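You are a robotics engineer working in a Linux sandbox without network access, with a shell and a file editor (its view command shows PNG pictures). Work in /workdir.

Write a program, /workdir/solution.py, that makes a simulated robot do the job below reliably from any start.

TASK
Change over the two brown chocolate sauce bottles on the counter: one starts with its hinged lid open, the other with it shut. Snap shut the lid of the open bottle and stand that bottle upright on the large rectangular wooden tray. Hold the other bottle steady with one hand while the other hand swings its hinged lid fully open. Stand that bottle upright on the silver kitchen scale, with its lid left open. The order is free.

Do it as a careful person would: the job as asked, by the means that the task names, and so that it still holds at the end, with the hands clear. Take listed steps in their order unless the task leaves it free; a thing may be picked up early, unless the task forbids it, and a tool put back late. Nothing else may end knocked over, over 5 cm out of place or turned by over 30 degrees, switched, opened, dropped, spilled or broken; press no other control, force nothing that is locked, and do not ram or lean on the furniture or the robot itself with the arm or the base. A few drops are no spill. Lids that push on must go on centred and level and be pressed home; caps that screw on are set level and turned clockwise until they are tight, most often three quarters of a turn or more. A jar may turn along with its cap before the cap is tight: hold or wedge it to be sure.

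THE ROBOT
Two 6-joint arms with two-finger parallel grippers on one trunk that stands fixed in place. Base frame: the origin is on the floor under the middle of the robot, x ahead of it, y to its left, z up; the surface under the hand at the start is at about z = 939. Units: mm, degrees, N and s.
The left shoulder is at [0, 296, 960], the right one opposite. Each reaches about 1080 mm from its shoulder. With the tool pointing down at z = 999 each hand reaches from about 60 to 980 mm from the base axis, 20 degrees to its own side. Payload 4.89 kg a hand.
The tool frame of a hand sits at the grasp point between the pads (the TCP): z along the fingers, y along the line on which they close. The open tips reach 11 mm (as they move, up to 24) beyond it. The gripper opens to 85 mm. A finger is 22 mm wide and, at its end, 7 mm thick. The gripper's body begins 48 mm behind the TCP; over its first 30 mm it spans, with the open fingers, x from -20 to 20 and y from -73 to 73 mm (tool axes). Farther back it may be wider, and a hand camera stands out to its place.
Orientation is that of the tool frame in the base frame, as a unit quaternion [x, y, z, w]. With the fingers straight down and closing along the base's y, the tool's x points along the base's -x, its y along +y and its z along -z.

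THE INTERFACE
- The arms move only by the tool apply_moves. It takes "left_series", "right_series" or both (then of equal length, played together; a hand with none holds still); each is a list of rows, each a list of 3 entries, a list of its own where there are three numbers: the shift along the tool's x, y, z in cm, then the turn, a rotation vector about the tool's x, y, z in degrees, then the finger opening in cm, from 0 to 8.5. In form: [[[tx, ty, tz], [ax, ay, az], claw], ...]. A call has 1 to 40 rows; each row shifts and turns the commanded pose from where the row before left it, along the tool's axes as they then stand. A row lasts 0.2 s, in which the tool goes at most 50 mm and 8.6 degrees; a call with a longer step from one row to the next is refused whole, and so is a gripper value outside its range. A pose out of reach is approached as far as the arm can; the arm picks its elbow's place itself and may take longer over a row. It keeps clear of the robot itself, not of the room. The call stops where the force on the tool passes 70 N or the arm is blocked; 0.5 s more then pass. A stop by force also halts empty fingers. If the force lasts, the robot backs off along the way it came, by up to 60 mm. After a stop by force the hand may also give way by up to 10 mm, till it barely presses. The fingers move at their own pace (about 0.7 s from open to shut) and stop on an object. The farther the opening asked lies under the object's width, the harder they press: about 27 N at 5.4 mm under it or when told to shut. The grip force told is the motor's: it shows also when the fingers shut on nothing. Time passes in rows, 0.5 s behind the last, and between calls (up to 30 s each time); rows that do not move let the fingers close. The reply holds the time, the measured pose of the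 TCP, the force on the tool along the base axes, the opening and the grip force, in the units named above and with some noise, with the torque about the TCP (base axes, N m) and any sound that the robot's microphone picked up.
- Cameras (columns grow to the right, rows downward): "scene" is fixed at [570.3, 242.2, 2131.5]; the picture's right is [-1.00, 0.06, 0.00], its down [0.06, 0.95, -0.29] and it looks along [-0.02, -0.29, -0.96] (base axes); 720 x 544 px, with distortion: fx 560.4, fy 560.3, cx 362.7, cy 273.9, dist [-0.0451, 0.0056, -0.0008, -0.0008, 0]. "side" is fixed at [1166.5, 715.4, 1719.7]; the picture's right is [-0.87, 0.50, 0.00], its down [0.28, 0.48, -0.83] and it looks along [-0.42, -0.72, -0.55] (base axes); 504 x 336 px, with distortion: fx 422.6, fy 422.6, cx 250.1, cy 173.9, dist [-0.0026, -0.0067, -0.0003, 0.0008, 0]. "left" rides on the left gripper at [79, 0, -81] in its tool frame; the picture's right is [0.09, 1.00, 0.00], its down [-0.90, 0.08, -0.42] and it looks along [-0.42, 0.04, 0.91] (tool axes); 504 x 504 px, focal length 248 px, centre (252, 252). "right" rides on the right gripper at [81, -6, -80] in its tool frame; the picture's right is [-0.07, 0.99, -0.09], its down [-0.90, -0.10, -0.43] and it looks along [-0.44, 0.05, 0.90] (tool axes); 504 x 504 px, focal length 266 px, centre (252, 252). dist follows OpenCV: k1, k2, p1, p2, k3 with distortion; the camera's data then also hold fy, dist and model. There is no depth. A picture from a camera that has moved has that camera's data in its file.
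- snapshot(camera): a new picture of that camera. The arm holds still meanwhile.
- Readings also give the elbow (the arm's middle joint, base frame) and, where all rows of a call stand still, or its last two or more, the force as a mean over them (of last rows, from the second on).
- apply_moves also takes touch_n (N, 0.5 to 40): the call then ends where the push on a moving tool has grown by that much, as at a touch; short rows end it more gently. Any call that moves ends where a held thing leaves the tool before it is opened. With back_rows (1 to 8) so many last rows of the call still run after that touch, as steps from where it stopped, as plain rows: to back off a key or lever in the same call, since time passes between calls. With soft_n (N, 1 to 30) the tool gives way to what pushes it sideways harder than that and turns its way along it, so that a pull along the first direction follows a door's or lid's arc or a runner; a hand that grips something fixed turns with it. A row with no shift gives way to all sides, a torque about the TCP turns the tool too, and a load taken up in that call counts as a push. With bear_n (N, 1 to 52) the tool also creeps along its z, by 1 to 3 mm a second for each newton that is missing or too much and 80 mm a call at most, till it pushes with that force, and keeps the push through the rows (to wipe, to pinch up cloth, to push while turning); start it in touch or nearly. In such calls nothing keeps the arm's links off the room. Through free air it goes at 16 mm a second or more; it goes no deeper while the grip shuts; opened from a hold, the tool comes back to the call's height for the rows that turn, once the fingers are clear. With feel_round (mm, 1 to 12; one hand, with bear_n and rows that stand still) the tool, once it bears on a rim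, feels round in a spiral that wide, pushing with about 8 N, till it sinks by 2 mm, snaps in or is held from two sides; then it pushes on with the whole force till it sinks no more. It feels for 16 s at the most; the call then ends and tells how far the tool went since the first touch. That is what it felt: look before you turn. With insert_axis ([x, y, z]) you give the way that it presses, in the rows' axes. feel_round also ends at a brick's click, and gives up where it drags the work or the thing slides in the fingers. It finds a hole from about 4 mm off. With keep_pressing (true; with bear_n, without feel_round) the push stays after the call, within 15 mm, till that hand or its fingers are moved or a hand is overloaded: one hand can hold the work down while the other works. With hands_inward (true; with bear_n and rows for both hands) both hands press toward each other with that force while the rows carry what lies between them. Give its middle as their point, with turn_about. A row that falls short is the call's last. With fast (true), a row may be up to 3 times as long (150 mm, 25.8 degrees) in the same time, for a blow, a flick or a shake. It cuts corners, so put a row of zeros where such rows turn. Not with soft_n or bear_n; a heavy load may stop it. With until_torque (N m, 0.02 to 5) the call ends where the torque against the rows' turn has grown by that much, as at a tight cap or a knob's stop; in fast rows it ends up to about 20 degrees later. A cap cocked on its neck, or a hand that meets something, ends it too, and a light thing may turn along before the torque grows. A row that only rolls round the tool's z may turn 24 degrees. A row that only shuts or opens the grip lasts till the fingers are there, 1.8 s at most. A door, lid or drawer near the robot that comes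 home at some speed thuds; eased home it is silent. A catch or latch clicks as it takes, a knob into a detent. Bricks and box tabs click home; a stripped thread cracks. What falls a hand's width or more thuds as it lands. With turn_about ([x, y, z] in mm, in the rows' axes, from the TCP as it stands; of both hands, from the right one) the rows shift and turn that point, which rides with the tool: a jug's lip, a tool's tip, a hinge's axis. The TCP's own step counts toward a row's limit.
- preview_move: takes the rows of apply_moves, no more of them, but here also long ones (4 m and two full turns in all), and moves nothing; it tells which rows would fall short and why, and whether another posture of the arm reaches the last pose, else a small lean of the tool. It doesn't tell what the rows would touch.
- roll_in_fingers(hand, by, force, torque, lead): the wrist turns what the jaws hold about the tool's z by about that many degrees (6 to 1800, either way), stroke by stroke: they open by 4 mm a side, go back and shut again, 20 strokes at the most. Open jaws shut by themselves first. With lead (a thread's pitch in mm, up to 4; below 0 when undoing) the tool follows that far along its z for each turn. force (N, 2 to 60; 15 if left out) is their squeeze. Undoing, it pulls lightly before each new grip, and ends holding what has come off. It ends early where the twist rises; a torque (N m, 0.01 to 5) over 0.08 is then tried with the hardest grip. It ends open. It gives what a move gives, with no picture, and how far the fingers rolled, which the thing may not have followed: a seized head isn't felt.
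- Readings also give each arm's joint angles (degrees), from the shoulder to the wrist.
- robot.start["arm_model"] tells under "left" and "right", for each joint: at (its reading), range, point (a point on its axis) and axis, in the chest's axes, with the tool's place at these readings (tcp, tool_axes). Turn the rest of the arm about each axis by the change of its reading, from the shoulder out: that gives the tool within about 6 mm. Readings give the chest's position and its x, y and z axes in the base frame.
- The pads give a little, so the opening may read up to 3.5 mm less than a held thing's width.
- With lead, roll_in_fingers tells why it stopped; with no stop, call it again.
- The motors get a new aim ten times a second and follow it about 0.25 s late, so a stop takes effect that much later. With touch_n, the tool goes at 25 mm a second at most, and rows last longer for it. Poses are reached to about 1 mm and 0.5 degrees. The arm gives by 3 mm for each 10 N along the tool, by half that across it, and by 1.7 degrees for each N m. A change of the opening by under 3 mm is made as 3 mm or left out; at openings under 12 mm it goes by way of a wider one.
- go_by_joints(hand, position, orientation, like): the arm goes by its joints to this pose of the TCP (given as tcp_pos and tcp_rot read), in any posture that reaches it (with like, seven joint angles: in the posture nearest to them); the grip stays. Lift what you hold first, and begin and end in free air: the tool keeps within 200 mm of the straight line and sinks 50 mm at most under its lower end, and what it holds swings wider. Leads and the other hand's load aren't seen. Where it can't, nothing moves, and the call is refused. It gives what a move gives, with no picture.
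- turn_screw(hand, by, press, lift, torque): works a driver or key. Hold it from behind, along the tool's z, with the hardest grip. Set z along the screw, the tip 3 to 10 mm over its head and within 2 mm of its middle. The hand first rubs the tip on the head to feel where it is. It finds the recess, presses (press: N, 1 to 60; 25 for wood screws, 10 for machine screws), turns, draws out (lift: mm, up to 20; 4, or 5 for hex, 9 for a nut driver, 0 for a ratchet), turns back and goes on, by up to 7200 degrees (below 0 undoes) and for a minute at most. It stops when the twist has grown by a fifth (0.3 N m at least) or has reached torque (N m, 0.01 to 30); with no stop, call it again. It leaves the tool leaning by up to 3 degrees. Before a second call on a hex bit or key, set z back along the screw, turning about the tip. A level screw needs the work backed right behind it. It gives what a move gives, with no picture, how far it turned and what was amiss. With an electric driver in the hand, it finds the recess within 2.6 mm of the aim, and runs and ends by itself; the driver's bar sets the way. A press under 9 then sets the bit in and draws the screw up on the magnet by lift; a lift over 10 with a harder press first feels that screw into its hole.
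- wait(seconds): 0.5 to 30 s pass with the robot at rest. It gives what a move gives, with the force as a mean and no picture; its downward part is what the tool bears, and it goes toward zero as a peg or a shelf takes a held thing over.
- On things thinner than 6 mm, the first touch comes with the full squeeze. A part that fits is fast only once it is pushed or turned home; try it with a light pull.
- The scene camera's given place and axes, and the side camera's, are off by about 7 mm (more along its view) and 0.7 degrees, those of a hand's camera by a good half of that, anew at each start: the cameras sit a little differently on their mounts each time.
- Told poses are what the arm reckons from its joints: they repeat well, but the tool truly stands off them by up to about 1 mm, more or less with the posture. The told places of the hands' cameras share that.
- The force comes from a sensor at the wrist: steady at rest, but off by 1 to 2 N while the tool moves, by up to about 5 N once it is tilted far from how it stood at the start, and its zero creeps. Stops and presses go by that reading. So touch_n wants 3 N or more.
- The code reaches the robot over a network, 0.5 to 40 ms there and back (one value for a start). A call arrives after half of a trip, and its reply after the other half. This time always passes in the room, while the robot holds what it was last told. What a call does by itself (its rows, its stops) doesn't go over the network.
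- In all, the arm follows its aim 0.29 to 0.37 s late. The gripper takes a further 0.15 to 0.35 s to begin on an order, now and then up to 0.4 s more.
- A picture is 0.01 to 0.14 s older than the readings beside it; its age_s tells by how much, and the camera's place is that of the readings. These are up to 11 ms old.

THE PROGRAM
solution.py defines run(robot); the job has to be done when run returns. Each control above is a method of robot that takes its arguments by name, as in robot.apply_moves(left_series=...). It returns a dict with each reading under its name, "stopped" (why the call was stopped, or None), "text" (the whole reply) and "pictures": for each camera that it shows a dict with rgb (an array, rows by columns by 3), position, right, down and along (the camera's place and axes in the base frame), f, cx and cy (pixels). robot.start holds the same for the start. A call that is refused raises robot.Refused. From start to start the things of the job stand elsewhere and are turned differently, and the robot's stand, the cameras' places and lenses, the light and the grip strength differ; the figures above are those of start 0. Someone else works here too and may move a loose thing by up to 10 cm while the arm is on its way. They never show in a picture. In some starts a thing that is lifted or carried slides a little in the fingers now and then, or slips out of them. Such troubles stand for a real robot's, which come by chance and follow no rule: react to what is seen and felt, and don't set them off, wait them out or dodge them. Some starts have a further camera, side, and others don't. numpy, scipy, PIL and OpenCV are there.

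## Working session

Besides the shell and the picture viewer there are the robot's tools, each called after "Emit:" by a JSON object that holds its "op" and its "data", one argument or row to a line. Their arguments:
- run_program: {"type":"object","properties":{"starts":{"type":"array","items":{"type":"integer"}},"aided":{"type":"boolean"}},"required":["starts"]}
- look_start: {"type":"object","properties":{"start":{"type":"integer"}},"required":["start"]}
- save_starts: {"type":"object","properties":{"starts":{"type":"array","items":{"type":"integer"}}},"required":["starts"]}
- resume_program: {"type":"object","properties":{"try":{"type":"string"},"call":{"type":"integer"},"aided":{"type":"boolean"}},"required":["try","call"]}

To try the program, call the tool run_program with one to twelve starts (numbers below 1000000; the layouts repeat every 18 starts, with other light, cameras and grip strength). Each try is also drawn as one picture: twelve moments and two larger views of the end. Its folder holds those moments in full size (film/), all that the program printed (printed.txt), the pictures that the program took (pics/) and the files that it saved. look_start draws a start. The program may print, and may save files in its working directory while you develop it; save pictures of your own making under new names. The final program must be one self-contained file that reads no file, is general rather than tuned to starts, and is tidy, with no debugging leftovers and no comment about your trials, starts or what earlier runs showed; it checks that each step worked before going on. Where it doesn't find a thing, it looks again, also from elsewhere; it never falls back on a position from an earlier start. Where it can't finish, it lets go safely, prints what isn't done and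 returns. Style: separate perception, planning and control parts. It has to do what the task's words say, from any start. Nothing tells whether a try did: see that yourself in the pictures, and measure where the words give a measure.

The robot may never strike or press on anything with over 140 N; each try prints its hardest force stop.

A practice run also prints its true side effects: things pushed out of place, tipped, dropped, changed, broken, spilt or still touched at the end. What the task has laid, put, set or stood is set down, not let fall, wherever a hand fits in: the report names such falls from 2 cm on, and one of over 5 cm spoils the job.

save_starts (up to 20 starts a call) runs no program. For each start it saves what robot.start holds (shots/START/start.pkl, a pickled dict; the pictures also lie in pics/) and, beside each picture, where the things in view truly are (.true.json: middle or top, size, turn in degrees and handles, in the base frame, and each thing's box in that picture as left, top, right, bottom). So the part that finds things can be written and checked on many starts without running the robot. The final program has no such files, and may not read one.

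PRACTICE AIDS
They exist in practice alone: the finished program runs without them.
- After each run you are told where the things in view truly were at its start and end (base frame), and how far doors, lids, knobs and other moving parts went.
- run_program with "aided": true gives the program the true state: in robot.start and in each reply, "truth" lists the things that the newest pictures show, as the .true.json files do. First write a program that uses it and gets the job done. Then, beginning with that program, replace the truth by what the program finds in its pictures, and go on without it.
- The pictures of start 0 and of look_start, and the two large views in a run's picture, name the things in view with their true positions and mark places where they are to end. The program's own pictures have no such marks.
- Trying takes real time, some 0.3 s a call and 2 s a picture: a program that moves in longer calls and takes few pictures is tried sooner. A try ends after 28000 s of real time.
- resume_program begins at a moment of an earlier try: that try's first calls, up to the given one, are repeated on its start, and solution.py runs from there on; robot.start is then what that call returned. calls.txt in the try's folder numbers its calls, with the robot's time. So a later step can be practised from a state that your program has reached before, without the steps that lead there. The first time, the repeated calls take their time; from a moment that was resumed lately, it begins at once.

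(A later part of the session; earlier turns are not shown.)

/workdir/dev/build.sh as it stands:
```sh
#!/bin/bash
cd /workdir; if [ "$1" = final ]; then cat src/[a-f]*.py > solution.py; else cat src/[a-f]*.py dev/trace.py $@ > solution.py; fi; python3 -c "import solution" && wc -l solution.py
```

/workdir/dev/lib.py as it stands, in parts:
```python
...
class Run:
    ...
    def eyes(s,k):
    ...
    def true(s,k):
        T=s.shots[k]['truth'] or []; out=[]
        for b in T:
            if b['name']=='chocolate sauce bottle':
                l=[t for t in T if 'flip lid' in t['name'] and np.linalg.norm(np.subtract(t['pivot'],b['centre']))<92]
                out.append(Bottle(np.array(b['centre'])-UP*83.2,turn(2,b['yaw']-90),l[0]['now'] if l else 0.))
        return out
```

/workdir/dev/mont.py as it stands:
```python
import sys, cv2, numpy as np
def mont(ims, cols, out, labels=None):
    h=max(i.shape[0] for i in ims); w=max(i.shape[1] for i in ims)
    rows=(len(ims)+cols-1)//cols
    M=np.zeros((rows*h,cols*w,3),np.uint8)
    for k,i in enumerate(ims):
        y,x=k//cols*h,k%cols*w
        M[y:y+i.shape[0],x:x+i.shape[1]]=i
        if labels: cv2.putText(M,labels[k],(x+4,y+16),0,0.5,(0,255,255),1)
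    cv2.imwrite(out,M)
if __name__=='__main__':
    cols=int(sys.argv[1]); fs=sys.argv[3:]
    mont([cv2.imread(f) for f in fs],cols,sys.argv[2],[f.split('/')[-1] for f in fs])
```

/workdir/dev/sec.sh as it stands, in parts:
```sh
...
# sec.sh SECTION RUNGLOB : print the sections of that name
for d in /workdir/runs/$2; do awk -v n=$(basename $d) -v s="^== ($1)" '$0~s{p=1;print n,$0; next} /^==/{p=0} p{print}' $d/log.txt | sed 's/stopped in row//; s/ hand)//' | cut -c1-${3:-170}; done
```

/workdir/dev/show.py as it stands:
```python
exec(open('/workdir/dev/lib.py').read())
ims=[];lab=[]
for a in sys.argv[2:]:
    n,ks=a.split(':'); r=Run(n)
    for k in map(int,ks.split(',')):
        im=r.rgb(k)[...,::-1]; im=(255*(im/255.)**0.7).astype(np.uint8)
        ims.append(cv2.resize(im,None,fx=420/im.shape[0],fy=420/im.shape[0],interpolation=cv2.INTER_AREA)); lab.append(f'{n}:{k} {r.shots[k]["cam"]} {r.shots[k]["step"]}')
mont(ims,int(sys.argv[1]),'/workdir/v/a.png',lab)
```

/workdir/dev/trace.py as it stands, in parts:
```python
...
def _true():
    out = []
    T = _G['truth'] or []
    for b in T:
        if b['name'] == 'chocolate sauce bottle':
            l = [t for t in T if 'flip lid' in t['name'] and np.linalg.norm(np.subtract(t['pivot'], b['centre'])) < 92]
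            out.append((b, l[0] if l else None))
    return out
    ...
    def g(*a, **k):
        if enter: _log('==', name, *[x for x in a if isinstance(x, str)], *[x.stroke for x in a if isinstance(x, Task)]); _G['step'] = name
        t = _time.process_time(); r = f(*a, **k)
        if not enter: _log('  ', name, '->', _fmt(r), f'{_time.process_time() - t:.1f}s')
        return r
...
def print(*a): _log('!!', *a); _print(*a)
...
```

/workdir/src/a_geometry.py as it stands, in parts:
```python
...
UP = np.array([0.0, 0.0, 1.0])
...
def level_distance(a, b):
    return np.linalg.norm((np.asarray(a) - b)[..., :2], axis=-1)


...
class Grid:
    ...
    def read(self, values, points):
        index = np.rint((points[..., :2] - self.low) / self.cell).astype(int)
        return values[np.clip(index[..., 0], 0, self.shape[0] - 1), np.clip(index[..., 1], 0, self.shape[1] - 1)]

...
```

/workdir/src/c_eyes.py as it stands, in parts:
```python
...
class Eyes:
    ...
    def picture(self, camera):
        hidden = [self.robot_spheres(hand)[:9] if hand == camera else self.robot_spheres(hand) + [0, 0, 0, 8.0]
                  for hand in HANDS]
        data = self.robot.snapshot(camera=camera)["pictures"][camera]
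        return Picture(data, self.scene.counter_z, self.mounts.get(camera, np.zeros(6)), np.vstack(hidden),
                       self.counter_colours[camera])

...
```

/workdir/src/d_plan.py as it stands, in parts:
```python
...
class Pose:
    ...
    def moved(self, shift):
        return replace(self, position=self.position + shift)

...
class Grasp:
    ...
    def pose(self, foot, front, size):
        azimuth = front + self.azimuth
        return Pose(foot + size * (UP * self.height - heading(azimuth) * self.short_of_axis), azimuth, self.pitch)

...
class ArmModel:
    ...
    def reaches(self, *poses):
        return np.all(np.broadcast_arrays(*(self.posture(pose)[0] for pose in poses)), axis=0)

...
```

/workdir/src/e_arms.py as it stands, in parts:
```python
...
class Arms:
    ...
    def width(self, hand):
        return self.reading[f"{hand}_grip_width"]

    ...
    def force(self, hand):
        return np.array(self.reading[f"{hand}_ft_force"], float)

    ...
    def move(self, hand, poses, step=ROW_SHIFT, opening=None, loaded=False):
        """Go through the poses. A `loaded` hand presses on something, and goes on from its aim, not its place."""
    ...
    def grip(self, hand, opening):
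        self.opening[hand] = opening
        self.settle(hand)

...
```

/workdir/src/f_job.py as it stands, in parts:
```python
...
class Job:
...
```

```bash
cd /workdir && cat > dev/caps.py <<'E'
import glob,re
for d in sorted(glob.glob('/workdir/runs/0*')):
    try: L=open(d+'/log.txt').read().split('\n')
    except: continue
    prev={}; truth=None; out=[]
    for l in L:
        m=re.search(r'snap\d* \w+ (\[\(.*)',l)
        if m:
            try: truth=eval(m.group(1))
            except: pass
        m=re.search(r'#(\d+) t\S+ (\w) (\[.*?\]) F(\[.*?\]) w(\S+) g(\S+)',l)
        if m:
            h=m.group(2); w=float(m.group(5)); g=float(m.group(6)); p=eval(m.group(3))
            if 25<w<41 and prev.get(h,0)>55 and truth:
                b=min(truth,key=lambda b:(b[0][0]-p[0])**2+(b[0][1]-p[1])**2)
                out.append(f'#{m.group(1)} w{w} g{g:.0f} lid{b[3]} h{p[2]-b[0][2]+83:.0f}')
            prev[h]=w
    if out: print(d.split('/')[-1],' | '.join(out))
E
python3 dev/caps.py; python3 - <<'E'
import json,glob
o=[]
for s in range(38):
    f=glob.glob(f'/workdir/shots/{s}/pics/*scene*.true.json')
    if not f: continue
    T=json.load(open(f[0])); T=T if isinstance(T,list) else T.get('things',T)
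    o.append((s,sorted(round(t['now']) for t in T if 'flip lid' in t['name'])))
print(o)
print([t for t in T if 'flip lid' in t['name'] or 'sauce bottle' in t['name']])
E
```

```text
008_start7 #27 w37.6 g24 lid143.0 h172 | #68 w37.6 g25 lid-0.0 h172
009_start0 #27 w37.6 g27 lid143.4 h171 | #68 w37.6 g27 lid18.0 h171
009_start1 #27 w37.6 g25 lid140.4 h173 | #69 w37.6 g26 lid-0.0 h174
009_start2 #36 w37.7 g31 lid141.3 h173 | #77 w37.7 g31 lid-0.0 h174 | #98 w37.7 g32 lid-0.0 h172 | #138 w37.7 g32 lid-0.0 h172 | #153 w37.7 g32 lid-0.0 h172
009_start3 #63 w37.5 g26 lid27.4 h172
009_start4 #63 w37.6 g35 lid22.1 h172
009_start5 #27 w37.6 g24 lid138.9 h172 | #83 w37.6 g23 lid-0.0 h172
009_start6 #27 w37.6 g35 lid145.9 h172 | #68 w37.6 g36 lid-0.0 h173
009_start8 #63 w37.5 g41 lid22.1 h172 | #118 w37.5 g42 lid112.8 h171
009_start9 #63 w37.7 g40 lid20.7 h173
010_start0 #21 w37.6 g27 lid143.4 h173
010_start2 #21 w37.7 g31 lid141.3 h174
010_start5 #21 w37.6 g24 lid138.9 h173
012_start0 #23 w37.6 g27 lid143.4 h172 | #59 w37.6 g27 lid18.0 h168
012_start10 #23 w37.6 g19 lid141.8 h173 | #59 w37.6 g20 lid11.5 h171
012_start12 #23 w37.2 g33 lid150.0 h170 | #59 w37.7 g33 lid20.8 h169
012_start14 #23 w37.7 g23 lid150.0 h170 | #59 w37.7 g23 lid20.2 h169
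012_start2 #23 w37.7 g32 lid141.3 h173 | #59 w37.7 g32 lid-0.0 h170
012_start3 #23 w37.5 g26 lid150.0 h171 | #68 w37.5 g25 lid27.4 h171
012_start9 #23 w37.7 g40 lid150.0 h171 | #41 w37.7 g40 lid150.0 h172 | #86 w37.7 g41 lid20.7 h172
013_start11 #23 w37.7 g26 lid150.0 h172 | #78 w37.7 g26 lid-0.0 h171
013_start12 #23 w37.2 g33 lid150.0 h170 | #59 w37.2 g32 lid20.8 h169
013_start13 #23 w37.6 g37 lid150.0 h173 | #41 w37.6 g38 lid150.0 h172 | #77 w37.2 g38 lid24.0 h170
013_start15 #23 w37.6 g44 lid150.0 h171 | #59 w37.6 g44 lid-0.0 h168
013_start16 #23 w37.6 g22 lid140.2 h171 | #59 w37.6 g22 lid-0.0 h170
013_start17 #30 w37.7 g35 lid150.0 h169
013_start20 #23 w37.7 g38 lid141.3 h173 | #60 w37.7 g38 lid-0.0 h169
013_start23 #23 w37.6 g26 lid138.9 h171 | #48 w37.6 g26 lid139.1 h172 | #91 w37.6 g26 lid-0.0 h173
013_start26 #23 w37.4 g42 lid145.5 h173 | #77 w37.4 g42 lid22.1 h171
[(0, [18, 143]), (1, [0, 140]), (2, [0, 141]), (3, [27, 150]), (4, [22, 150]), (5, [0, 139]), (6, [0, 146]), (7, [0, 143]), (8, [22, 146]), (9, [21, 150]), (10, [12, 142]), (11, [0, 150]), (12, [21, 150]), (13, [24, 150]), (14, [20, 150]), (15, [0, 150]), (16, [0, 140]), (17, [0, 150]), (18, [18, 143]), (19, [0, 140]), (20, [0, 141]), (21, [27, 150]), (22, [22, 150]), (23, [0, 139]), (24, [0, 146]), (25, [0, 143]), (26, [22, 146]), (27, [21, 150]), (28, [12, 142]), (29, [0, 150]), (30, [21, 150]), (31, [24, 150]), (32, [20, 150]), (33, [0, 150]), (34, [0, 140]), (35, [0, 150]), (36, [18, 143]), (37, [0, 140])]
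[{'name': 'second chocolate sauce bottle flip lid', 'centre': [644.0, -148.0, 1118.0], 'handles': [[641.0, -161.0, 1133.0]], 'moves': 'turns', 'axis': [0.98, -0.2, 0.0], 'pivot': [647.0, -131.0, 1108.0], 'now': 140.4, 'shut_open': [0.0, 150.0], 'box': [274, 206, 289, 220]}, {'name': 'chocolate sauce bottle', 'centre': [651.0, -112.0, 1023.0], 'size': [72.0, 46.0, 166.0], 'yaw': 169.0, 'tilt': 0, 'foot_top_z': [940.0, 1107.0], 'box': [288, 213, 313, 251]}, {'name': 'chocolate sauce bottle', 'centre': [655.0, 53.0, 1023.0], 'size': [72.0, 46.0, 166.0], 'yaw': 169.0, 'tilt': 0, 'foot_top_z': [940.0, 1107.0], 'box': [347, 229, 366, 262]}, {'name': 'chocolate sauce bottle flip lid', 'centre': [655.0, 53.0, 1111.0], 'handles': [[659.0, 73.0, 1108.0]], 'moves': 'turns', 'axis': [0.98, -0.19, 0.0], 'pivot': [651.0, 34.0, 1108.0], 'now': -0.0, 'shut_open': [0.0, 150.0], 'box': [349, 224, 365, 239]}]
```

```bash
cd /workdir && cat > dev/x4.py <<'E'

def _x(robot):
    job = Job(robot); arms = job.arms; arms.opening['left'] = 0; H = 'left'
    def say(t):
        job.eyes.picture('left')
        _print(t, arms.reading['time'], arms.pose(H).position, arms.force('left'), arms.reading['left_torque'], arms.width('left'), [(b['centre'], b['yaw'], b['tilt'], l and l['now']) for b, l in _true()][-1:])
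    arms.move(H, [arms.pose(H).moved(-UP * 3)], 2); say('down')
    arms.grip(H, 42.0); say('open42')
    arms.grip(H, 48.0); say('open48')
    arms.grip(H, 66.0); say('open66')
    arms.grip(H, 85.0); say('open85')
    arms.grip(H, 36.0); say('close36')
    arms.grip(H, 66.0); say('open66')
    job.eyes.picture('scene')
_run = _x
E
dev/build.sh dev/x4.py
```

```text
1600 solution.py
```

Emit:
{"op": "resume_program", "data": {
  "try": "runs/013_start13",
  "call": 80,
  "aided": true
}}

```text
start 13: the program ran to its end; ended at 194 s after 15 calls; force stops 0; side effects: syrup bottle is still touched; picture: runs/015_start13/film.png
truly, at the start (base frame, mm): second chocolate sauce bottle flip lid middle [600.0, -139.0, 1119.0], turned to 150.0 degrees (shut 0.0, open 150.0); chocolate sauce bottle middle [584.0, -173.0, 1028.0], turned -26.0 degrees; wooden tray middle [926.0, -145.0, 976.0], turned 95.0 degrees; chocolate sauce bottle middle [529.0, -41.0, 1028.0], turned -9.0 degrees; chocolate sauce bottle flip lid middle [530.0, -39.0, 1124.0], turned to 24.0 degrees (shut 0.0, open 150.0); kitchen scale pan top [706.0, 220.0, 963.0], turned -89.0 degrees; kitchen scale tare button middle [603.0, 162.0, 964.0], slid to -0.0 (shut 0.0, open 2.0)
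truly, at the end (base frame, mm): second chocolate sauce bottle flip lid middle [927.0, -153.0, 1125.0], turned to -0.0 degrees (shut 0.0, open 150.0); chocolate sauce bottle middle [927.0, -152.0, 1037.0], turned 18.0 degrees; wooden tray middle [926.0, -145.0, 976.0], turned 95.0 degrees; chocolate sauce bottle middle [591.0, -66.0, 1032.0], turned -55.0 degrees; chocolate sauce bottle flip lid middle [579.0, -52.0, 1120.0], turned to 5.4 degrees (shut 0.0, open 150.0); kitchen scale pan top [706.0, 220.0, 963.0], turned -89.0 degrees; kitchen scale tare button middle [603.0, 162.0, 964.0], slid to -0.0 (shut 0.0, open 2.0); kitchen scale middle [688.0, 219.0, 954.0], turned -89.0 degrees
truly, parts that move: second chocolate sauce bottle flip lid turns from 0 (shut) to 150 (open) degrees: 150 at the start, -0 to 150 on the way, -0 at the end; chocolate sauce bottle flip lid turns from 0 (shut) to 150 (open) degrees: 24 at the start, 4.8 to 24 on the way, 5.4 at the end; kitchen scale tare button slides from 0 (shut) to 2 (open) mm: -0 at the start, -0 to -0 on the way, -0 at the end
down 182.9 [ 570.2  -44.7 1119.5] [-0.4  0.1  3.4] [0.23, 0.31, 0.04] 37.2 [([570.0, -45.0, 1029.0], -54.0, 0, 8.6)]
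open42 185.2 [ 570.1  -44.7 1119.6] [ 0.9 -0.6 -0.7] [0.0, 0.05, 0.02] 41.6 [([573.0, -48.0, 1029.0], -54.0, 1, 8.6)]
open48 186.8 [ 570.1  -45.  1118.8] [ 0.5 -0.2 -3.1] [0.07, 0.11, 0.01] 47.5 [([574.0, -49.0, 1029.0], -54.0, 1, 8.6)]
open66 188.5 [ 570.2  -45.  1118.9] [ 0.7 -0.2 -3.1] [0.09, 0.15, 0.0] 66.4 [([587.0, -62.0, 1031.0], -54.0, 7, 8.6)]
open85 190.3 [ 570.4  -44.7 1119.9] [ 0.8 -0.3 -0.3] [-0.02, 0.05, 0.01] 85.1 [([596.0, -71.0, 1032.0], -54.0, 10, 8.5)]
close36 192.3 [ 570.3  -45.1 1120. ] [ 2.1 -1.   2.3] [-0.26, -0.19, 0.0] 42.0 [([586.0, -61.0, 1033.0], -55.0, 16, 4.8)]
open66 194.0 [ 570.1  -45.3 1119. ] [ 1.1 -0.3 -0.4] [-0.02, 0.11, 0.0] 66.4 [([591.0, -66.0, 1032.0], -55.0, 12, 5.4)]
Traceback (most recent call last):
  File "solution.py", line 1581, in run
    try: _run(_Spy(robot))
         ~~~~^^^^^^^^^^^^^
  File "solution.py", line 1599, in _x
    job.eyes.picture('scene')
    ~~~~~~~~~~~~~~~~^^^^^^^^^
  File "solution.py", line 650, in picture
    self.counter_colours[camera])
    ~~~~~~~~~~~~~~~~~~~~^^^^^^^^
KeyError: 'scene'
```

```bash
cd /workdir && ls runs/015_start13/pics | grep png; rm -f v/a.png; python3 - <<'E'
import cv2,glob,numpy as np,sys
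sys.path.insert(0,'dev')
from mont import mont
F=sorted(glob.glob('runs/015_start13/pics/*left.png'))
ims=[]
for f in [F[i] for i in (0,2,3,4,5,6)]:
    im=cv2.imread(f); im=(255*(im/255.)**0.55).astype(np.uint8)
    ims.append(cv2.resize(im[230:450,110:400],None,fx=1.9,fy=1.9,interpolation=cv2.INTER_CUBIC))
mont(ims,3,'v/a.png',['down','48','66','85','36','66'])
E
```

```text
106_left.png
108_left.png
110_left.png
112_left.png
115_left.png
117_left.png
119_left.png
120_scene.png
```

View /workdir/v/a.png

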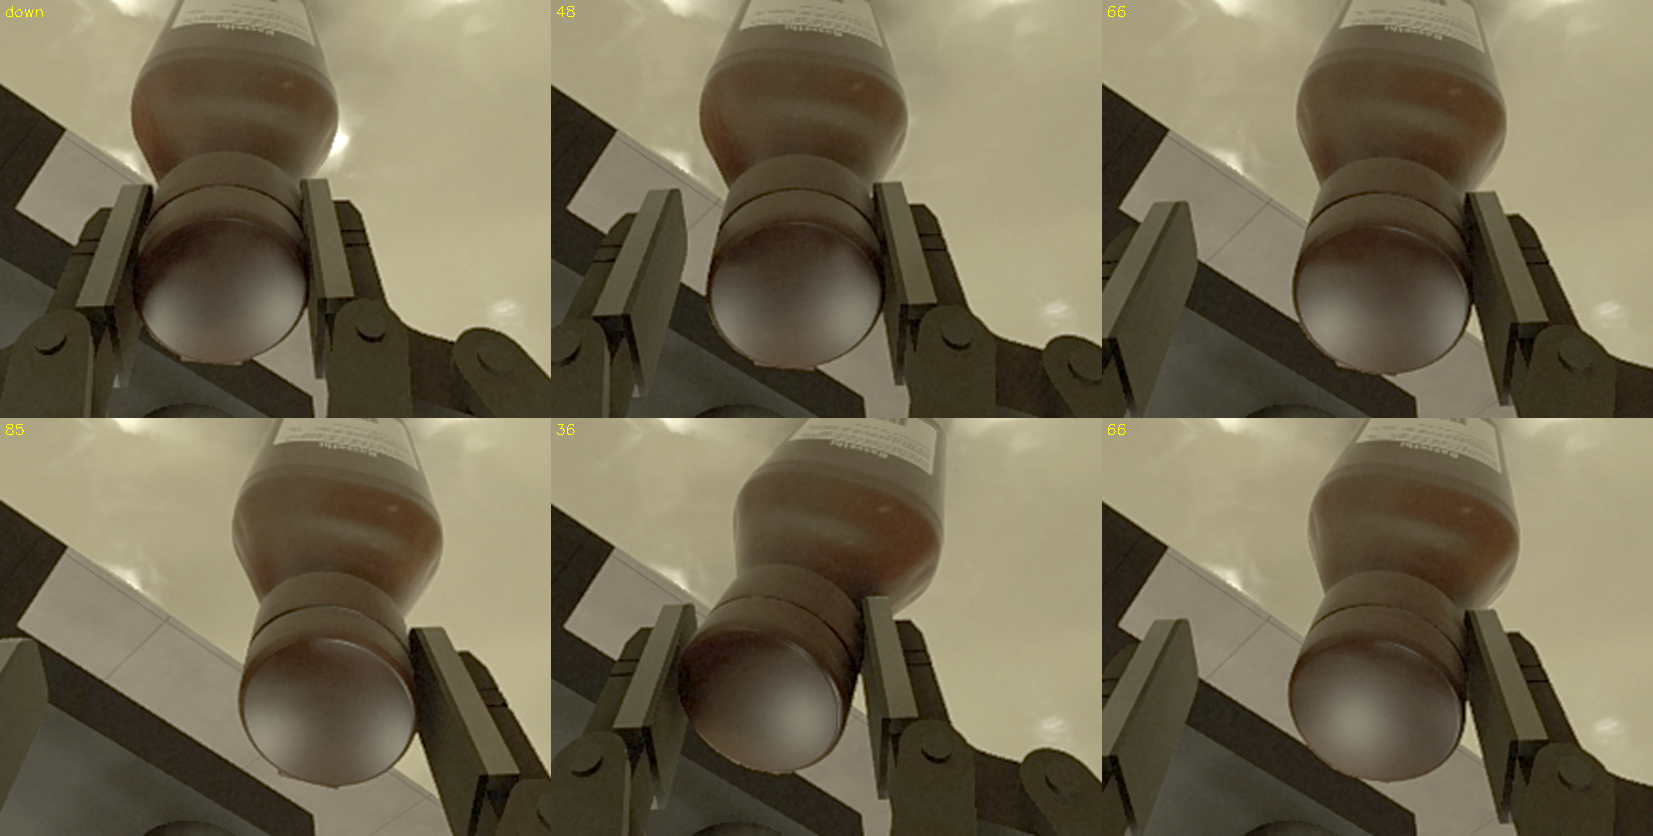

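```bash
cd /workdir && cat > dev/x4.py <<'E'

def _x(robot):
    job = Job(robot); arms = job.arms; arms.opening['left'] = 0; H = 'left'
    def tb(): return min(_true(), key=lambda t: level_distance(t[0]['centre'], arms.pose(H).position))
    def say(t):
        b, l = tb()
        _print(t, arms.reading['time'], arms.pose(H).position, arms.force('left'), arms.width('left'), b['centre'], b['yaw'], b['tilt'], l and l['now'])
    arms.grip(H, 44.0); say('open44')
    for i in range(6):
        arms.move(H, [arms.pose(H, aimed=True).moved(-UP * 2)], 2, loaded=True); say('down')
        if arms.pose(H).position[2] < 1114: break
    arms.grip(H, 60.0); say('open60')
    P = arms.pose(H)
    for h in np.arange(163, 178, 0.7):
        b, l = tb()
        arms.move(H, [replace(P, position=np.array([*b['centre'][:2], 945 + h]))], 4)
        arms.grip(H, 0.0); w = arms.width(H); lid = tb()[1]['now']; z = arms.pose(H).position[2] - 945; f = arms.force(H)[2]
        arms.grip(H, 46.0); c = tb()[0]
        d = level_distance(c['centre'], arms.pose(H).position)
        _print(f'h{z:.1f} w{w} f{f} lid{lid} d{d:.1f} F{arms.force(H)}')
        if d > 2.5:
            z0 = arms.pose(H).position[2]
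            for i in range(8):
                arms.move(H, [arms.pose(H, aimed=True).moved(-UP * 2)], 2, loaded=True); say('   down')
                if arms.pose(H).position[2] < z0 - 4: break
        arms.grip(H, 56.0)
_run = _x
E
dev/build.sh dev/x4.py
```

```text
1612 solution.py
```

Emit:
{"op": "resume_program", "data": {
  "try": "runs/013_start13",
  "call": 80,
  "aided": true
}}

```text
start 13: the program ran to its end; ended at 325 s after 99 calls; force stops 0; side effects: the hand isn't clear of syrup bottle; picture: runs/016_start13/film.png
truly, at the start (base frame, mm): second chocolate sauce bottle flip lid middle [600.0, -139.0, 1119.0], turned to 150.0 degrees (shut 0.0, open 150.0); chocolate sauce bottle middle [584.0, -173.0, 1028.0], turned -26.0 degrees; wooden tray middle [926.0, -145.0, 976.0], turned 95.0 degrees; chocolate sauce bottle middle [529.0, -41.0, 1028.0], turned -9.0 degrees; chocolate sauce bottle flip lid middle [530.0, -39.0, 1124.0], turned to 24.0 degrees (shut 0.0, open 150.0); kitchen scale pan top [706.0, 220.0, 963.0], turned -89.0 degrees; kitchen scale tare button middle [603.0, 162.0, 964.0], slid to -0.0 (shut 0.0, open 2.0)
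truly, at the end (base frame, mm): second chocolate sauce bottle flip lid middle [927.0, -153.0, 1125.0], turned to -0.0 degrees (shut 0.0, open 150.0); chocolate sauce bottle middle [927.0, -152.0, 1037.0], turned 18.0 degrees; wooden tray middle [926.0, -145.0, 976.0], turned 95.0 degrees; chocolate sauce bottle middle [572.0, -47.0, 1028.0], turned -54.0 degrees; chocolate sauce bottle flip lid middle [572.0, -47.0, 1118.0], turned to 5.4 degrees (shut 0.0, open 150.0); kitchen scale pan top [706.0, 220.0, 963.0], turned -89.0 degrees; kitchen scale tare button middle [603.0, 162.0, 964.0], slid to -0.0 (shut 0.0, open 2.0); kitchen scale middle [688.0, 219.0, 954.0], turned -89.0 degrees
truly, parts that move: second chocolate sauce bottle flip lid turns from 0 (shut) to 150 (open) degrees: 150 at the start, -0 to 150 on the way, -0 at the end; chocolate sauce bottle flip lid turns from 0 (shut) to 150 (open) degrees: 24 at the start, 5.3 to 24 on the way, 5.4 at the end; kitchen scale tare button slides from 0 (shut) to 2 (open) mm: -0 at the start, -0 to -0 on the way, -0 at the end
open44 183.5 [ 570.4  -44.5 1119.2] [ 0.9 -0.1 -1.1] 44.9 [574.0, -48.0, 1029.0] -54.0 1 8.6
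down 184.5 [ 570.7  -45.1 1118.2] [ 1.2 -0.5  0.1] 44.9 [574.0, -49.0, 1029.0] -54.0 1 8.6
down 185.5 [ 569.9  -44.6 1115.1] [ 1.4 -0.5  0. ] 44.9 [574.0, -48.0, 1029.0] -54.0 1 8.6
down 186.6 [ 569.9  -44.6 1113.4] [ 1.1 -0.4  0.4] 44.9 [574.0, -48.0, 1029.0] -54.0 1 8.6
open60 188.2 [ 569.9  -44.6 1113.4] [0.1 0.1 0. ] 59.6 [575.0, -49.0, 1028.0] -54.0 0 9.0
h163.6 w37.2 f-0.3 lid8.9 d0.3 F[ 0.3  0.4 -0.3]
h163.8 w37.2 f0.0 lid8.5 d0.8 F[ 0.4 -0.2 -0.4]
h165.1 w36.7 f-0.6 lid8.0 d0.4 F[ 0.9  0.2 -0.5]
h165.1 w36.7 f-0.6 lid7.5 d0.6 F[ 0.8 -0.1 -0.4]
h165.2 w36.7 f-0.3 lid7.3 d0.7 F[ 1.1 -0.2 -0.5]
h166.8 w36.7 f-0.5 lid7.2 d1.2 F[ 0.4 -0.3 -0.4]
h167.1 w37.2 f-0.1 lid7.1 d0.6 F[ 0.6 -0.2 -0.5]
h168.1 w37.2 f-0.6 lid6.9 d0.6 F[ 0.8  0.2 -0.3]
h168.1 w36.7 f0.0 lid5.4 d0.1 F[ 0.6  0.  -0.4]
h169.7 w37.2 f-0.3 lid5.4 d0.3 F[ 0.4  0.3 -0.3]
h169.6 w36.7 f-0.3 lid5.4 d0.4 F[ 0.7 -0.3 -0.2]
h170.7 w37.2 f-0.6 lid5.4 d0.9 F[ 0.5 -0.2 -0.2]
h171.7 w37.2 f-0.6 lid5.4 d0.5 F[ 0.7  0.5 -0.6]
h171.5 w37.2 f-0.1 lid5.4 d0.4 F[ 1.1  0.4 -0.3]
h173.1 w37.2 f-0.1 lid5.4 d0.2 F[ 0.8  0.2 -0.2]
h173.2 w37.2 f-0.1 lid5.4 d0.3 F[ 0.8  0.2 -0.2]
h174.5 w37.2 f-0.8 lid5.4 d5.6 F[ 1.1  0.6 -2.5]
   down 287.3 [ 573.6  -49.1 1118. ] [0.  0.7 0.2] 46.9 [570.0, -45.0, 1029.0] -54.0 1 5.4
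   down 288.4 [ 573.3  -48.9 1116. ] [0.5 0.9 0.4] 46.9 [570.0, -45.0, 1029.0] -54.0 1 5.4
   down 289.4 [ 573.2  -49.  1114.1] [0.3 1.1 0.4] 46.9 [570.0, -45.0, 1029.0] -54.0 0 5.4
h174.4 w37.2 f-0.2 lid5.3 d4.9 F[0.5 0.  0.1]
   down 296.6 [ 568.8  -43.6 1117.9] [0.7 0.3 0.4] 46.9 [572.0, -47.0, 1028.0] -54.0 0 5.4
   down 297.6 [ 568.7  -43.7 1116.1] [0.5 0.4 0.1] 46.9 [572.0, -47.0, 1028.0] -54.0 0 5.4
   down 298.6 [ 568.7  -43.7 1113.7] [0.6 0.3 0.4] 46.9 [572.0, -47.0, 1028.0] -54.0 0 5.4
h175.3 w37.2 f0.1 lid5.4 d0.6 F[1.  0.4 0.1]
h176.7 w37.2 f-0.3 lid5.4 d1.1 F[1.  0.6 0.1]
h176.7 w37.2 f-0.3 lid5.4 d0.4 F[1.2 0.  0. ]
h177.7 w37.2 f-0.2 lid5.4 d0.4 F[ 0.5  0.2 -0.3]
```

```bash
cd /workdir && grep -h -o -E "g[0-9.]+ [a-z].*" runs/0*/log.txt | sed -E 's/^g[0-9.]+ //; s/[0-9]+(\.[0-9]+)?/N/g; s/(left|right)/H/g' | sort | uniq -c | sort -rn | cut -c1-330; grep -n -B12 -A6 "out of reach" runs/013_start17/log.txt | cut -c1-240 | head -60
```

```text
    221 stopped in row N (H hand): TOUCH
     21 heard: click | stopped in row N (H hand): TOUCH
      2 H hand out of reach, approached as far as the arm can: row N (row N: joint N at its end (N is at the shoulder); short by N mm and N degrees)
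      1 stopped in row N (H hand): the held thing H the tool; the commanded pose is now the measured one
47-== advance shut
48-   plan_setdown -> [right, [1015.   -41.   953.9], 30.00] 1.1s
49-   plan_work -> Plan([ 585.  -105.   941.9] f-45 right 90.0 mover right (0, 90.0)) 0.9s
50-== holding right shut
51-   #27 t61.3 r [693.7, -38.4, 1169.7] F[0.6, 0, 0] w66.3 g0.1 
52-   #28 snap12 right [([693, -39, 1028], -87, 0, 150.0), ([578, 77, 1028], 36, 0, -0.0)]
53-   #29 t64.3 r [693.4, -37.8, 1114.2] F[0.2, 0.1, 0.6] w66.3 g0.1 
54-   #30 t66.6 r [693.4, -37.9, 1114.3] F[0.2, -0.2, 0.5] w37.7 g35.2 
55-== carry
56-   plan_carry len 127 span 127 maxfall 168 0.0s
57-   #31 t67.8 r [692.5, -37.8, 1121.3] F[0.2, 0.3, -3.3] w37.7 g34.6 
58-      >> held bottle [692, -38, 1036] by [-1.  1.  8.] tilt1 dz85
59:   #32 t73.4 r [692.9, -37.3, 1240.2] F[0.1, 0.5, -3.7] w37.7 g34.4 right hand out of reach, approached as far as the arm can: row 9 (row 9: joint 3 at its end (1 is at the shoulder); short by 14.0 mm and 0.0 degrees)
60-      >> held bottle [692, -38, 1154] by [  0.   0. 118.] tilt1 dz86
61-   #33 t75.0 r [701.9, -25.8, 1224.8] F[-0.1, 0.3, -3.2] w37.7 g34.8 
62-      >> held bottle [701, -26, 1139] by [  9.  12. -15.] tilt1 dz86
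63-== stand_down right shut
64-   #34 t83.4 r [702.4, -26.7, 1114.3] F[0.1, 0.2, -2.1] w37.7 g34.4 stopped in row 39 (right hand): TOUCH
65-      >> held bottle [701, -27, 1029] by [   0.   -1. -110.] tilt1 dz85
66-   #35 t85.3 r [702.4, -26.7, 1114.4] F[0.2, 0.4, 0.3] w66.3 g0.0 
67-   #36 t86.8 r [702.3, -26.6, 1169.1] F[0.1, 0.5, -0.1] w66.3 g0.1 
68-== holding right shut
69:   #37 t93.7 r [719.3, 22.8, 1113.4] F[0.3, 5.4, 26.1] w79.9 g0.0 right hand out of reach, approached as far as the arm can: row 31 (row 31: joint 3 at its end (1 is at the shoulder); short by 4.0 mm and 8.0 degrees)
70-      >> MOVED bottle [695, 2, 1033] by [-6. 29.  4.] tilt20
71-!! Looking again, because the right arm fell short of its aim.
72-== look_over
73-   #38 t97.7 l [330.8, 329.6, 1272.3] F[-0.9, -0.3, 0.1] w85.3 g0.2 
74-   #38 t97.7 r [337.9, -329, 1264.4] F[0.3, 0.9, 0.1] w85.3 g0.0 
75-      >> MOVED bottle [662, 28, 968] by [-33.  26. -65.] tilt90 ; MOVED bottle [505, 153, 968] by [-73.  76. -60.] tilt90
```

```bash
cd /workdir && cat > dev/x4.py <<'E'

def _x(robot):
    job = Job(robot); arms = job.arms; arms.opening['right'] = 0; H = 'right'
    _print(robot.start['text'])
    _print(robot.start['arm_model']['right']['range'])
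    P = arms.pose(H); _print(P)
    for dz in (14, 30, 60):
        _print(dz, job.models[H].reaches(P.moved(UP * dz)), robot.r.preview_move(right_series=[[[0, 0, -dz / 10], [0, 0, 0], 0]])['text'])
_run = _x
E
dev/build.sh dev/x4.py
```

```text
1594 solution.py
```

Emit:
{"op": "resume_program", "data": {
  "try": "runs/013_start17",
  "call": 32,
  "aided": true
}}

```text
start 17: the program ran to its end; ended at 74 s after 3 calls; force stops 0; side effects: syrup bottle is still touched; picture: runs/017_start17/film.png
truly, at the start (base frame, mm): second chocolate sauce bottle flip lid middle [730.0, -37.0, 1119.0], turned to 150.0 degrees (shut 0.0, open 150.0); chocolate sauce bottle middle [693.0, -39.0, 1028.0], turned -87.0 degrees; wooden tray middle [1007.0, -32.0, 976.0], turned -165.0 degrees; chocolate sauce bottle middle [578.0, 77.0, 1028.0], turned 36.0 degrees; chocolate sauce bottle flip lid middle [578.0, 77.0, 1116.0], turned to -0.0 degrees (shut 0.0, open 150.0); kitchen scale pan top [682.0, 336.0, 963.0], turned -87.0 degrees; kitchen scale tare button middle [580.0, 276.0, 964.0], slid to -0.0 (shut 0.0, open 2.0)
truly, at the end (base frame, mm): second chocolate sauce bottle flip lid middle [730.0, -34.0, 1245.0], turned to 150.0 degrees (shut 0.0, open 150.0); chocolate sauce bottle middle [692.0, -38.0, 1154.0], turned -87.0 degrees; wooden tray middle [1007.0, -32.0, 976.0], turned -165.0 degrees; chocolate sauce bottle middle [578.0, 77.0, 1028.0], turned 36.0 degrees; chocolate sauce bottle flip lid middle [578.0, 77.0, 1116.0], turned to -0.0 degrees (shut 0.0, open 150.0); kitchen scale pan top [682.0, 336.0, 963.0], turned -87.0 degrees; kitchen scale tare button middle [580.0, 276.0, 964.0], slid to -0.0 (shut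 0.0, open 2.0)
truly, parts that move: second chocolate sauce bottle flip lid turns from 0 (shut) to 150 (open) degrees: 150 at the start, 150 to 150 on the way, 150 at the end; chocolate sauce bottle flip lid turns from 0 (shut) to 150 (open) degrees: -0 at the start, -0 to -0 on the way, -0 at the end; kitchen scale tare button slides from 0 (shut) to 2 (open) mm: -0 at the start, -0 to -0 on the way, -0 at the end; top counter chest drawer slides from 0 (shut) to 475 (open) mm: 0 at the start, 0 to 0 on the way, 0 at the end
time: 73.4
left_tcp_pos: [328.7, 328.7, 1272.4]
left_tcp_rot: [-0.002, 1.0, 0.0, 0.002]
left_ft_force: [0.1, -0.8, -0.5]
left_torque: [0.13, 0.01, 0.0]
left_grip_width: 85.3
left_gripper_force: 0.1
left_joint angles: [-9.4, -28.0, 0.0, 90.9, 63.0, 90.0, -9.2]
left_elbow: [-135.9, 380.9, 1334.9]
right_tcp_pos: [692.9, -37.2, 1240.1]
right_tcp_rot: [1.0, 0.017, -0.001, 0.001]
right_ft_force: [0.1, 0.5, -3.7]
right_torque: [-0.07, 0.03, -0.01]
right_grip_width: 37.7
right_gripper_force: 34.7
right_joint angles: [20.7, 49.7, 0.0, 1.2, 50.7, 90.0, -161.3]
right_elbow: [359.7, -299.0, 1235.2]
right hand out of reach, approached as far as the arm can: row 9 (row 9: joint 3 at its end (1 is at the shoulder); short by 14.0 mm and 0.0 degrees)
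right joints allow a turn about the tool's z of: [330.0, -10.0]
chest position: [0.2, 0.0, 960.1]
chest axes: [[1.0, 0.0, -0.0001], [0.0, 1.0, 0.0], [0.0001, 0.0, 1.0]]
[[-170.0, 170.0], [-95.0, 112.0], [0.0, 0.0], [2.0, 164.0], [-66.0, 273.0], [-170.0, 170.0], [-175.0, 175.0]]
Pose(position=array([ 692.9,  -37.2, 1240.1]), azimuth=181.94798336545054, pitch=np.float64(89.88349375729304))
14 False right hand would fall short: row 1 (row 1: joint 3 at its end (1 is at the shoulder); short by 11.0 mm and 0.0 degrees; no clear posture reaches the last pose from here; it does with the tool turned by [22.0, -20.0, 0.0] degrees about the base axes)
30 False right hand would fall short: row 1 (row 1: joint 3 at its end (1 is at the shoulder); short by 27.0 mm and 0.0 degrees; no clear posture reaches the last pose from here; it does with the tool turned by [22.0, -20.0, 0.0] degrees about the base axes)
60 False right hand would fall short: row 1 (row 1: joint 3 at its end (1 is at the shoulder); short by 57.0 mm and 0.0 degrees; no clear posture reaches the last pose from here; it does with the tool turned by [22.0, -20.0, 0.0] degrees about the base axes)
```

```bash
cd /workdir && for s in 23 16 11 12 13 15 20 26; do echo "-- $s"; grep -E "find_scale" runs/013_start$s/log.txt | sed 's/   find_scale -> //; s/ [0-9.]*s$//' | cut -c1-70 | uniq -c | tr '\n' ';'; echo; done; grep -c another runs/01[23]*/log.txt | grep -v ":0"
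```

```text
-- 23
      1 R([643. 206.] 3 216)[(' pan', [651, 199], -87.0)];      1 R([643. 221.] 3 216)[(' pan', [651, 199], -87.0)];      5 R([643. 224.] 3 216)[(' pan', [651, 199], -87.0)];      1 R([643. 224.] 2 216)[(' pan', [651, 199], -87.0)];      1 R([643. 224.] 3 216)[(' pan', [651, 199], -87.0)];
-- 16
      1 R([640. 302.] 2 224)[(' pan', [641, 311], -88.0)];      5 R([637. 305.] 2 224)[(' pan', [641, 311], -88.0)];      1 R([634. 308.] 2 216)[(' pan', [641, 311], -88.0)];      1 R([634. 305.] 2 220)[(' pan', [641, 311], -88.0)];
-- 11
      1 R([667. 125.] -2 220)[(' pan', [691, 137], -93.0)];      1 R([673. 131.] -3 220)[(' pan', [691, 137], -93.0)];      4 R([676. 134.] -3 220)[(' pan', [691, 137], -93.0)];      1 R([676. 134.] -2 220)[(' pan', [691, 137], -93.0)];      1 R([676. 134.] -3 220)[(' pan', [691, 137], -93.0)];      1 R([676. 134.] -2 220)[(' pan', [691, 137], -93.0)];      1 R([676. 134.] -3 220)[(' pan', [691, 137], -93.0)];      4 R([676. 134.] -2 220)[(' pan', [691, 137], -93.0)];
-- 12
      1 R([778. 230.] -3 216)[(' pan', [792, 229], -94.0)];      1 R([772. 230.] -3 216)[(' pan', [792, 229], -94.0)];      4 R([769. 230.] -3 216)[(' pan', [792, 229], -94.0)];      1 R([769. 230.] -3 220)[(' pan', [792, 229], -94.0)];      1 R([769. 230.] -3 216)[(' pan', [792, 229], -94.0)];
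-- 13
      1 R([667. 227.] 1 220)[(' pan', [706, 220], -89.0)];      6 R([688. 215.] 1 220)[(' pan', [706, 220], -89.0)];      1 R([691. 215.] 2 220)[(' pan', [706, 220], -89.0)];      1 R([691. 215.] 1 220)[(' pan', [706, 220], -89.0)];      1 R([691. 215.] 2 220)[(' pan', [706, 220], -89.0)];      1 R([691. 218.] 1 220)[(' pan', [706, 220], -89.0)];      1 R([691. 218.] 2 220)[(' pan', [706, 220], -89.0)];
-- 15
      1 R([685. 347.] -2 220)[(' pan', [691, 340], -92.0)];      1 R([676. 341.] -2 220)[(' pan', [691, 340], -92.0)];      2 R([676. 341.] -1 220)[(' pan', [691, 340], -92.0)];      4 R([676. 341.] -2 220)[(' pan', [691, 340], -92.0)];      2 R([676. 341.] -1 216)[(' pan', [691, 340], -92.0)];
-- 20
      1 R([637. 134.] 4 216)[(' pan', [655, 126], -84.0)];      4 R([643. 125.] 5 216)[(' pan', [655, 126], -84.0)];      1 R([643. 122.] 4 216)[(' pan', [655, 126], -84.0)];      1 R([646. 125.] 4 216)[(' pan', [655, 126], -84.0)];      1 R([646. 125.] 4 220)[(' pan', [655, 126], -84.0)];
-- 26
      1 R([667. 314.] -5 220)[(' pan', [682, 310], -95.0)];      1 R([667. 311.] -5 220)[(' pan', [682, 310], -95.0)];      6 R([664. 311.] -5 220)[(' pan', [682, 310], -95.0)];      2 R([664. 311.] -4 220)[(' pan', [682, 310], -95.0)];
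runs/013_start11/log.txt:5
runs/013_start12/log.txt:7
runs/013_start13/log.txt:4
runs/013_start15/log.txt:5
runs/013_start16/log.txt:6
runs/013_start17/log.txt:1
runs/013_start20/log.txt:6
runs/013_start23/log.txt:5
runs/013_start26/log.txt:3
```

```bash
cd /workdir && grep -h -o -E "another [a-z ]+" runs/01[23]*/log.txt | sort | uniq -c; grep -h another runs/013_start12/log.txt | cut -c1-250 | head -4; grep -E "spot_bottles|study" runs/013_start23/log.txt | head -7 | cut -c1-250; rm -f v/a.png; python3 dev/show.py 2 13_23:0,8 13_16:0,8
```

```text
    100 another clear lid 
      9 another paper cup 
      >> another clear lid [807, -585, 947] d80
      >> another clear lid [895, -542, 947] d66 ; another clear lid [999, -543, 1011] d122 ; another clear lid [999, -544, 1005] d6 ; another clear lid [999, -544, 1000] d5 ; another clear lid [999, -544, 994] d6 ; another clear lid [999, -545, 989] 
      >> another clear lid [815, -662, 961] d79
      >> another clear lid [884, -645, 947] d72
   spot_bottles -> [B([ 576. -153.  939.] f71 l140 s1.000 ERR[  4.  -17.    0.2] top0.3 yaw55 tilt0 truelid-0.0), B([ 541. -261.  939.] f-34 l75 s1.000 ERR[ -2.  -13.    0.2] top0.3 yaw-59 tilt0 truelid138.9)] 0.6s
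   study -> B([ 572.9 -135.7  938.5] f17 l1 s0.992 ERR[ 0.9  0.3 -1. ] top-1.6 yaw1 tilt0 truelid-0.0) 0.8s
   study -> B([ 544.1 -247.3  937.8] f25 l139 s1.005 ERR[ 1.1  0.7 -0.6] top-0.1 yaw-0 tilt0 truelid138.9) 0.8s
   spot_bottles -> [B([ 576. -153.  939.] f71 l140 s1.000 ERR[  4.  -17.    0.2] top0.3 yaw55 tilt0 truelid-0.0), B([ 541. -261.  939.] f-34 l75 s1.000 ERR[ -2.  -13.    0.2] top0.3 yaw-59 tilt0 truelid138.9)] 0.7s
   spot_bottles -> [B([ 576. -153.  939.] f71 l140 s1.000 ERR[  4.  -17.    0.2] top0.3 yaw55 tilt0 truelid-0.0), B([ 541. -261.  939.] f-34 l75 s1.000 ERR[ -2.  -13.    0.2] top0.3 yaw-59 tilt0 truelid138.9)] 0.6s
   spot_bottles -> [B([ 576.  -137.   938.1] f74 l148 s1.005 ERR[ 4.  -1.  -0.3] top0.2 yaw58 tilt0 truelid-0.0), B([ 550.  -234.   938.1] f5 l116 s1.005 ERR[ 7.  14.  -0.3] top0.2 yaw-20 tilt0 truelid138.9)] 0.6s
   spot_bottles -> [B([ 566.  -247.   938.1] f-12 l136 s1.005 ERR[ 9.  22.  -0.3] top0.2 yaw-2 tilt0 truelid139.1), B([ 580.  -114.   938.1] f0 l2 s1.005 ERR[ 8.  22.  -0.3] top0.2 yaw-16 tilt0 truelid-0.0)] 0.6s
```

View /workdir/v/a.png

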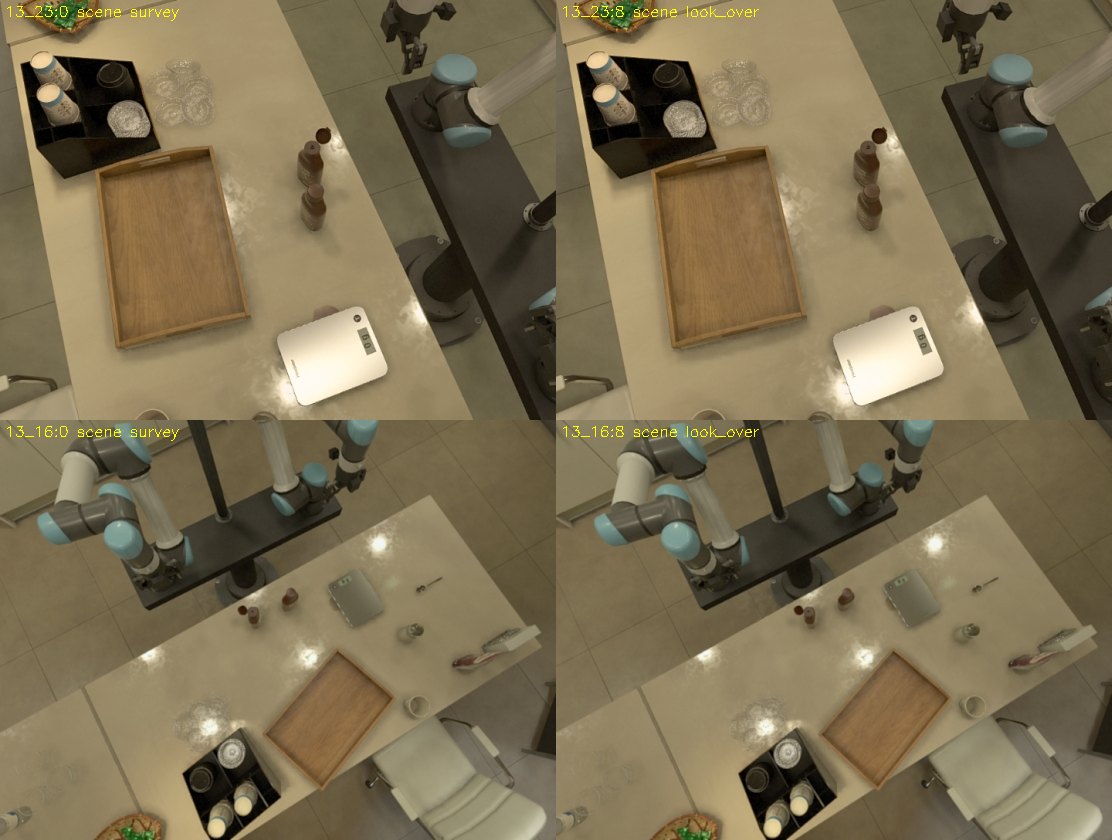

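```bash
cd /workdir && cat dev/tspot2.py; cat dev/ed.py
```

```text
exec(open('/workdir/dev/lib.py').read())
def truth(i):
    t={}
    for f in glob.glob(f'shots/{i}/pics/*.true.json'):
        for o in json.load(open(f))['things']: t[(o['name'],str(o.get('centre')))]=o
    return list(t.values())
class R: pass
ims=[]
ids=range(int(sys.argv[1]),int(sys.argv[2]))
for i in ids:
    s=pickle.load(open(f'shots/{i}/start.pkl','rb'))
    r=R(); r.start=s; r.snapshot=lambda camera: s
    arms=Arms(r); e=Eyes(r,arms.spheres)
    p=e.picture('scene')
    c=f'/tmp/scene{i}.pkl'
    if os.path.exists(c):
        d=pickle.load(open(c,'rb')); e.scene.counter,e.scene.tray,e.scene.scale=[Rectangle(**x) for x in d]
    else:
        ok=e.read_scene(p)
        if not ok: print(i,'scene fail',e.scene); continue
        pickle.dump([vars(x) for x in (e.scene.counter,e.scene.tray,e.scene.scale)],open(c,'wb'))
    T=[o for o in truth(i) if o['name']=='chocolate sauce bottle']
    view=e.view(p); v0=e.view(p)
    feet = e.scene.grounded(Grid((380.0, -520.0), (1100.0, 520.0), 7.0).points)
    out=[]
    im=np.hstack([s['pictures']['scene']['rgb'][...,::-1]]).copy(); lk=np.uint8(255*np.dstack([v0.likeness*v0.seen+0.5*(1-v0.seen),v0.likeness*v0.seen,v0.likeness*v0.seen]))
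    for _ in range(3):
        b=find_standing([view],feet,1.0); votes,area=agreement([view],b)
        sp=standing_places([view],b.foot[None,None])[0,0]
        m=silhouette(p,b); k=np.sqrt(m.sum())/10; ring=(cv2.dilate(m,disc(3*k))>0)&~(cv2.dilate(m,disc(k))>0)&(view.seen>0); ins=(cv2.erode(m,disc(k/2))>0)&(view.seen>0)
        dark=ramp(-p.light,0.25,0.55)
        if ins.any() and ring.any(): extra=f' sp{sp:.2f} lk{view.likeness[ins].mean()-view.likeness[ring].mean():.2f} dk{dark[ins].mean()-dark[ring].mean():.2f} L{np.median(p.light[ring])-np.median(p.light[ins]):.2f} c{e.scene.counter.depth_of(b.foot):.0f}'
        else: extra=''
        view.leave_out(b)
        d=min(level_distance(t['centre'],b.foot) for t in T) if T else -1
        out.append(f'{votes/max(area,1):.2f}/{area:.0f} d{d:.0f}'+extra)
        px,hulls=outlines(p,b)
        for h in hulls: cv2.polylines(lk,[np.int32(16*px[h])],True,(0,255,0),1,cv2.LINE_AA,4)
    print(i,len(T),out)
    ims.append(np.hstack([im[130:400,260:420],lk[130:400,260:420]]))
mont(ims,5,'v/a.png',[str(i) for i in ids])
def sub(path, old, new):
    path='/workdir/'+path
    s=open(path).read(); assert s.count(old)==1,(path,old,s.count(old)); open(path,'w').write(s.replace(old,new))
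def between(path, a, b, new):
    path='/workdir/'+path
    s=open(path).read(); i=s.index(a); j=s.index(b,i) if b else len(s); open(path,'w').write(s[:i]+new+s[j:])
```

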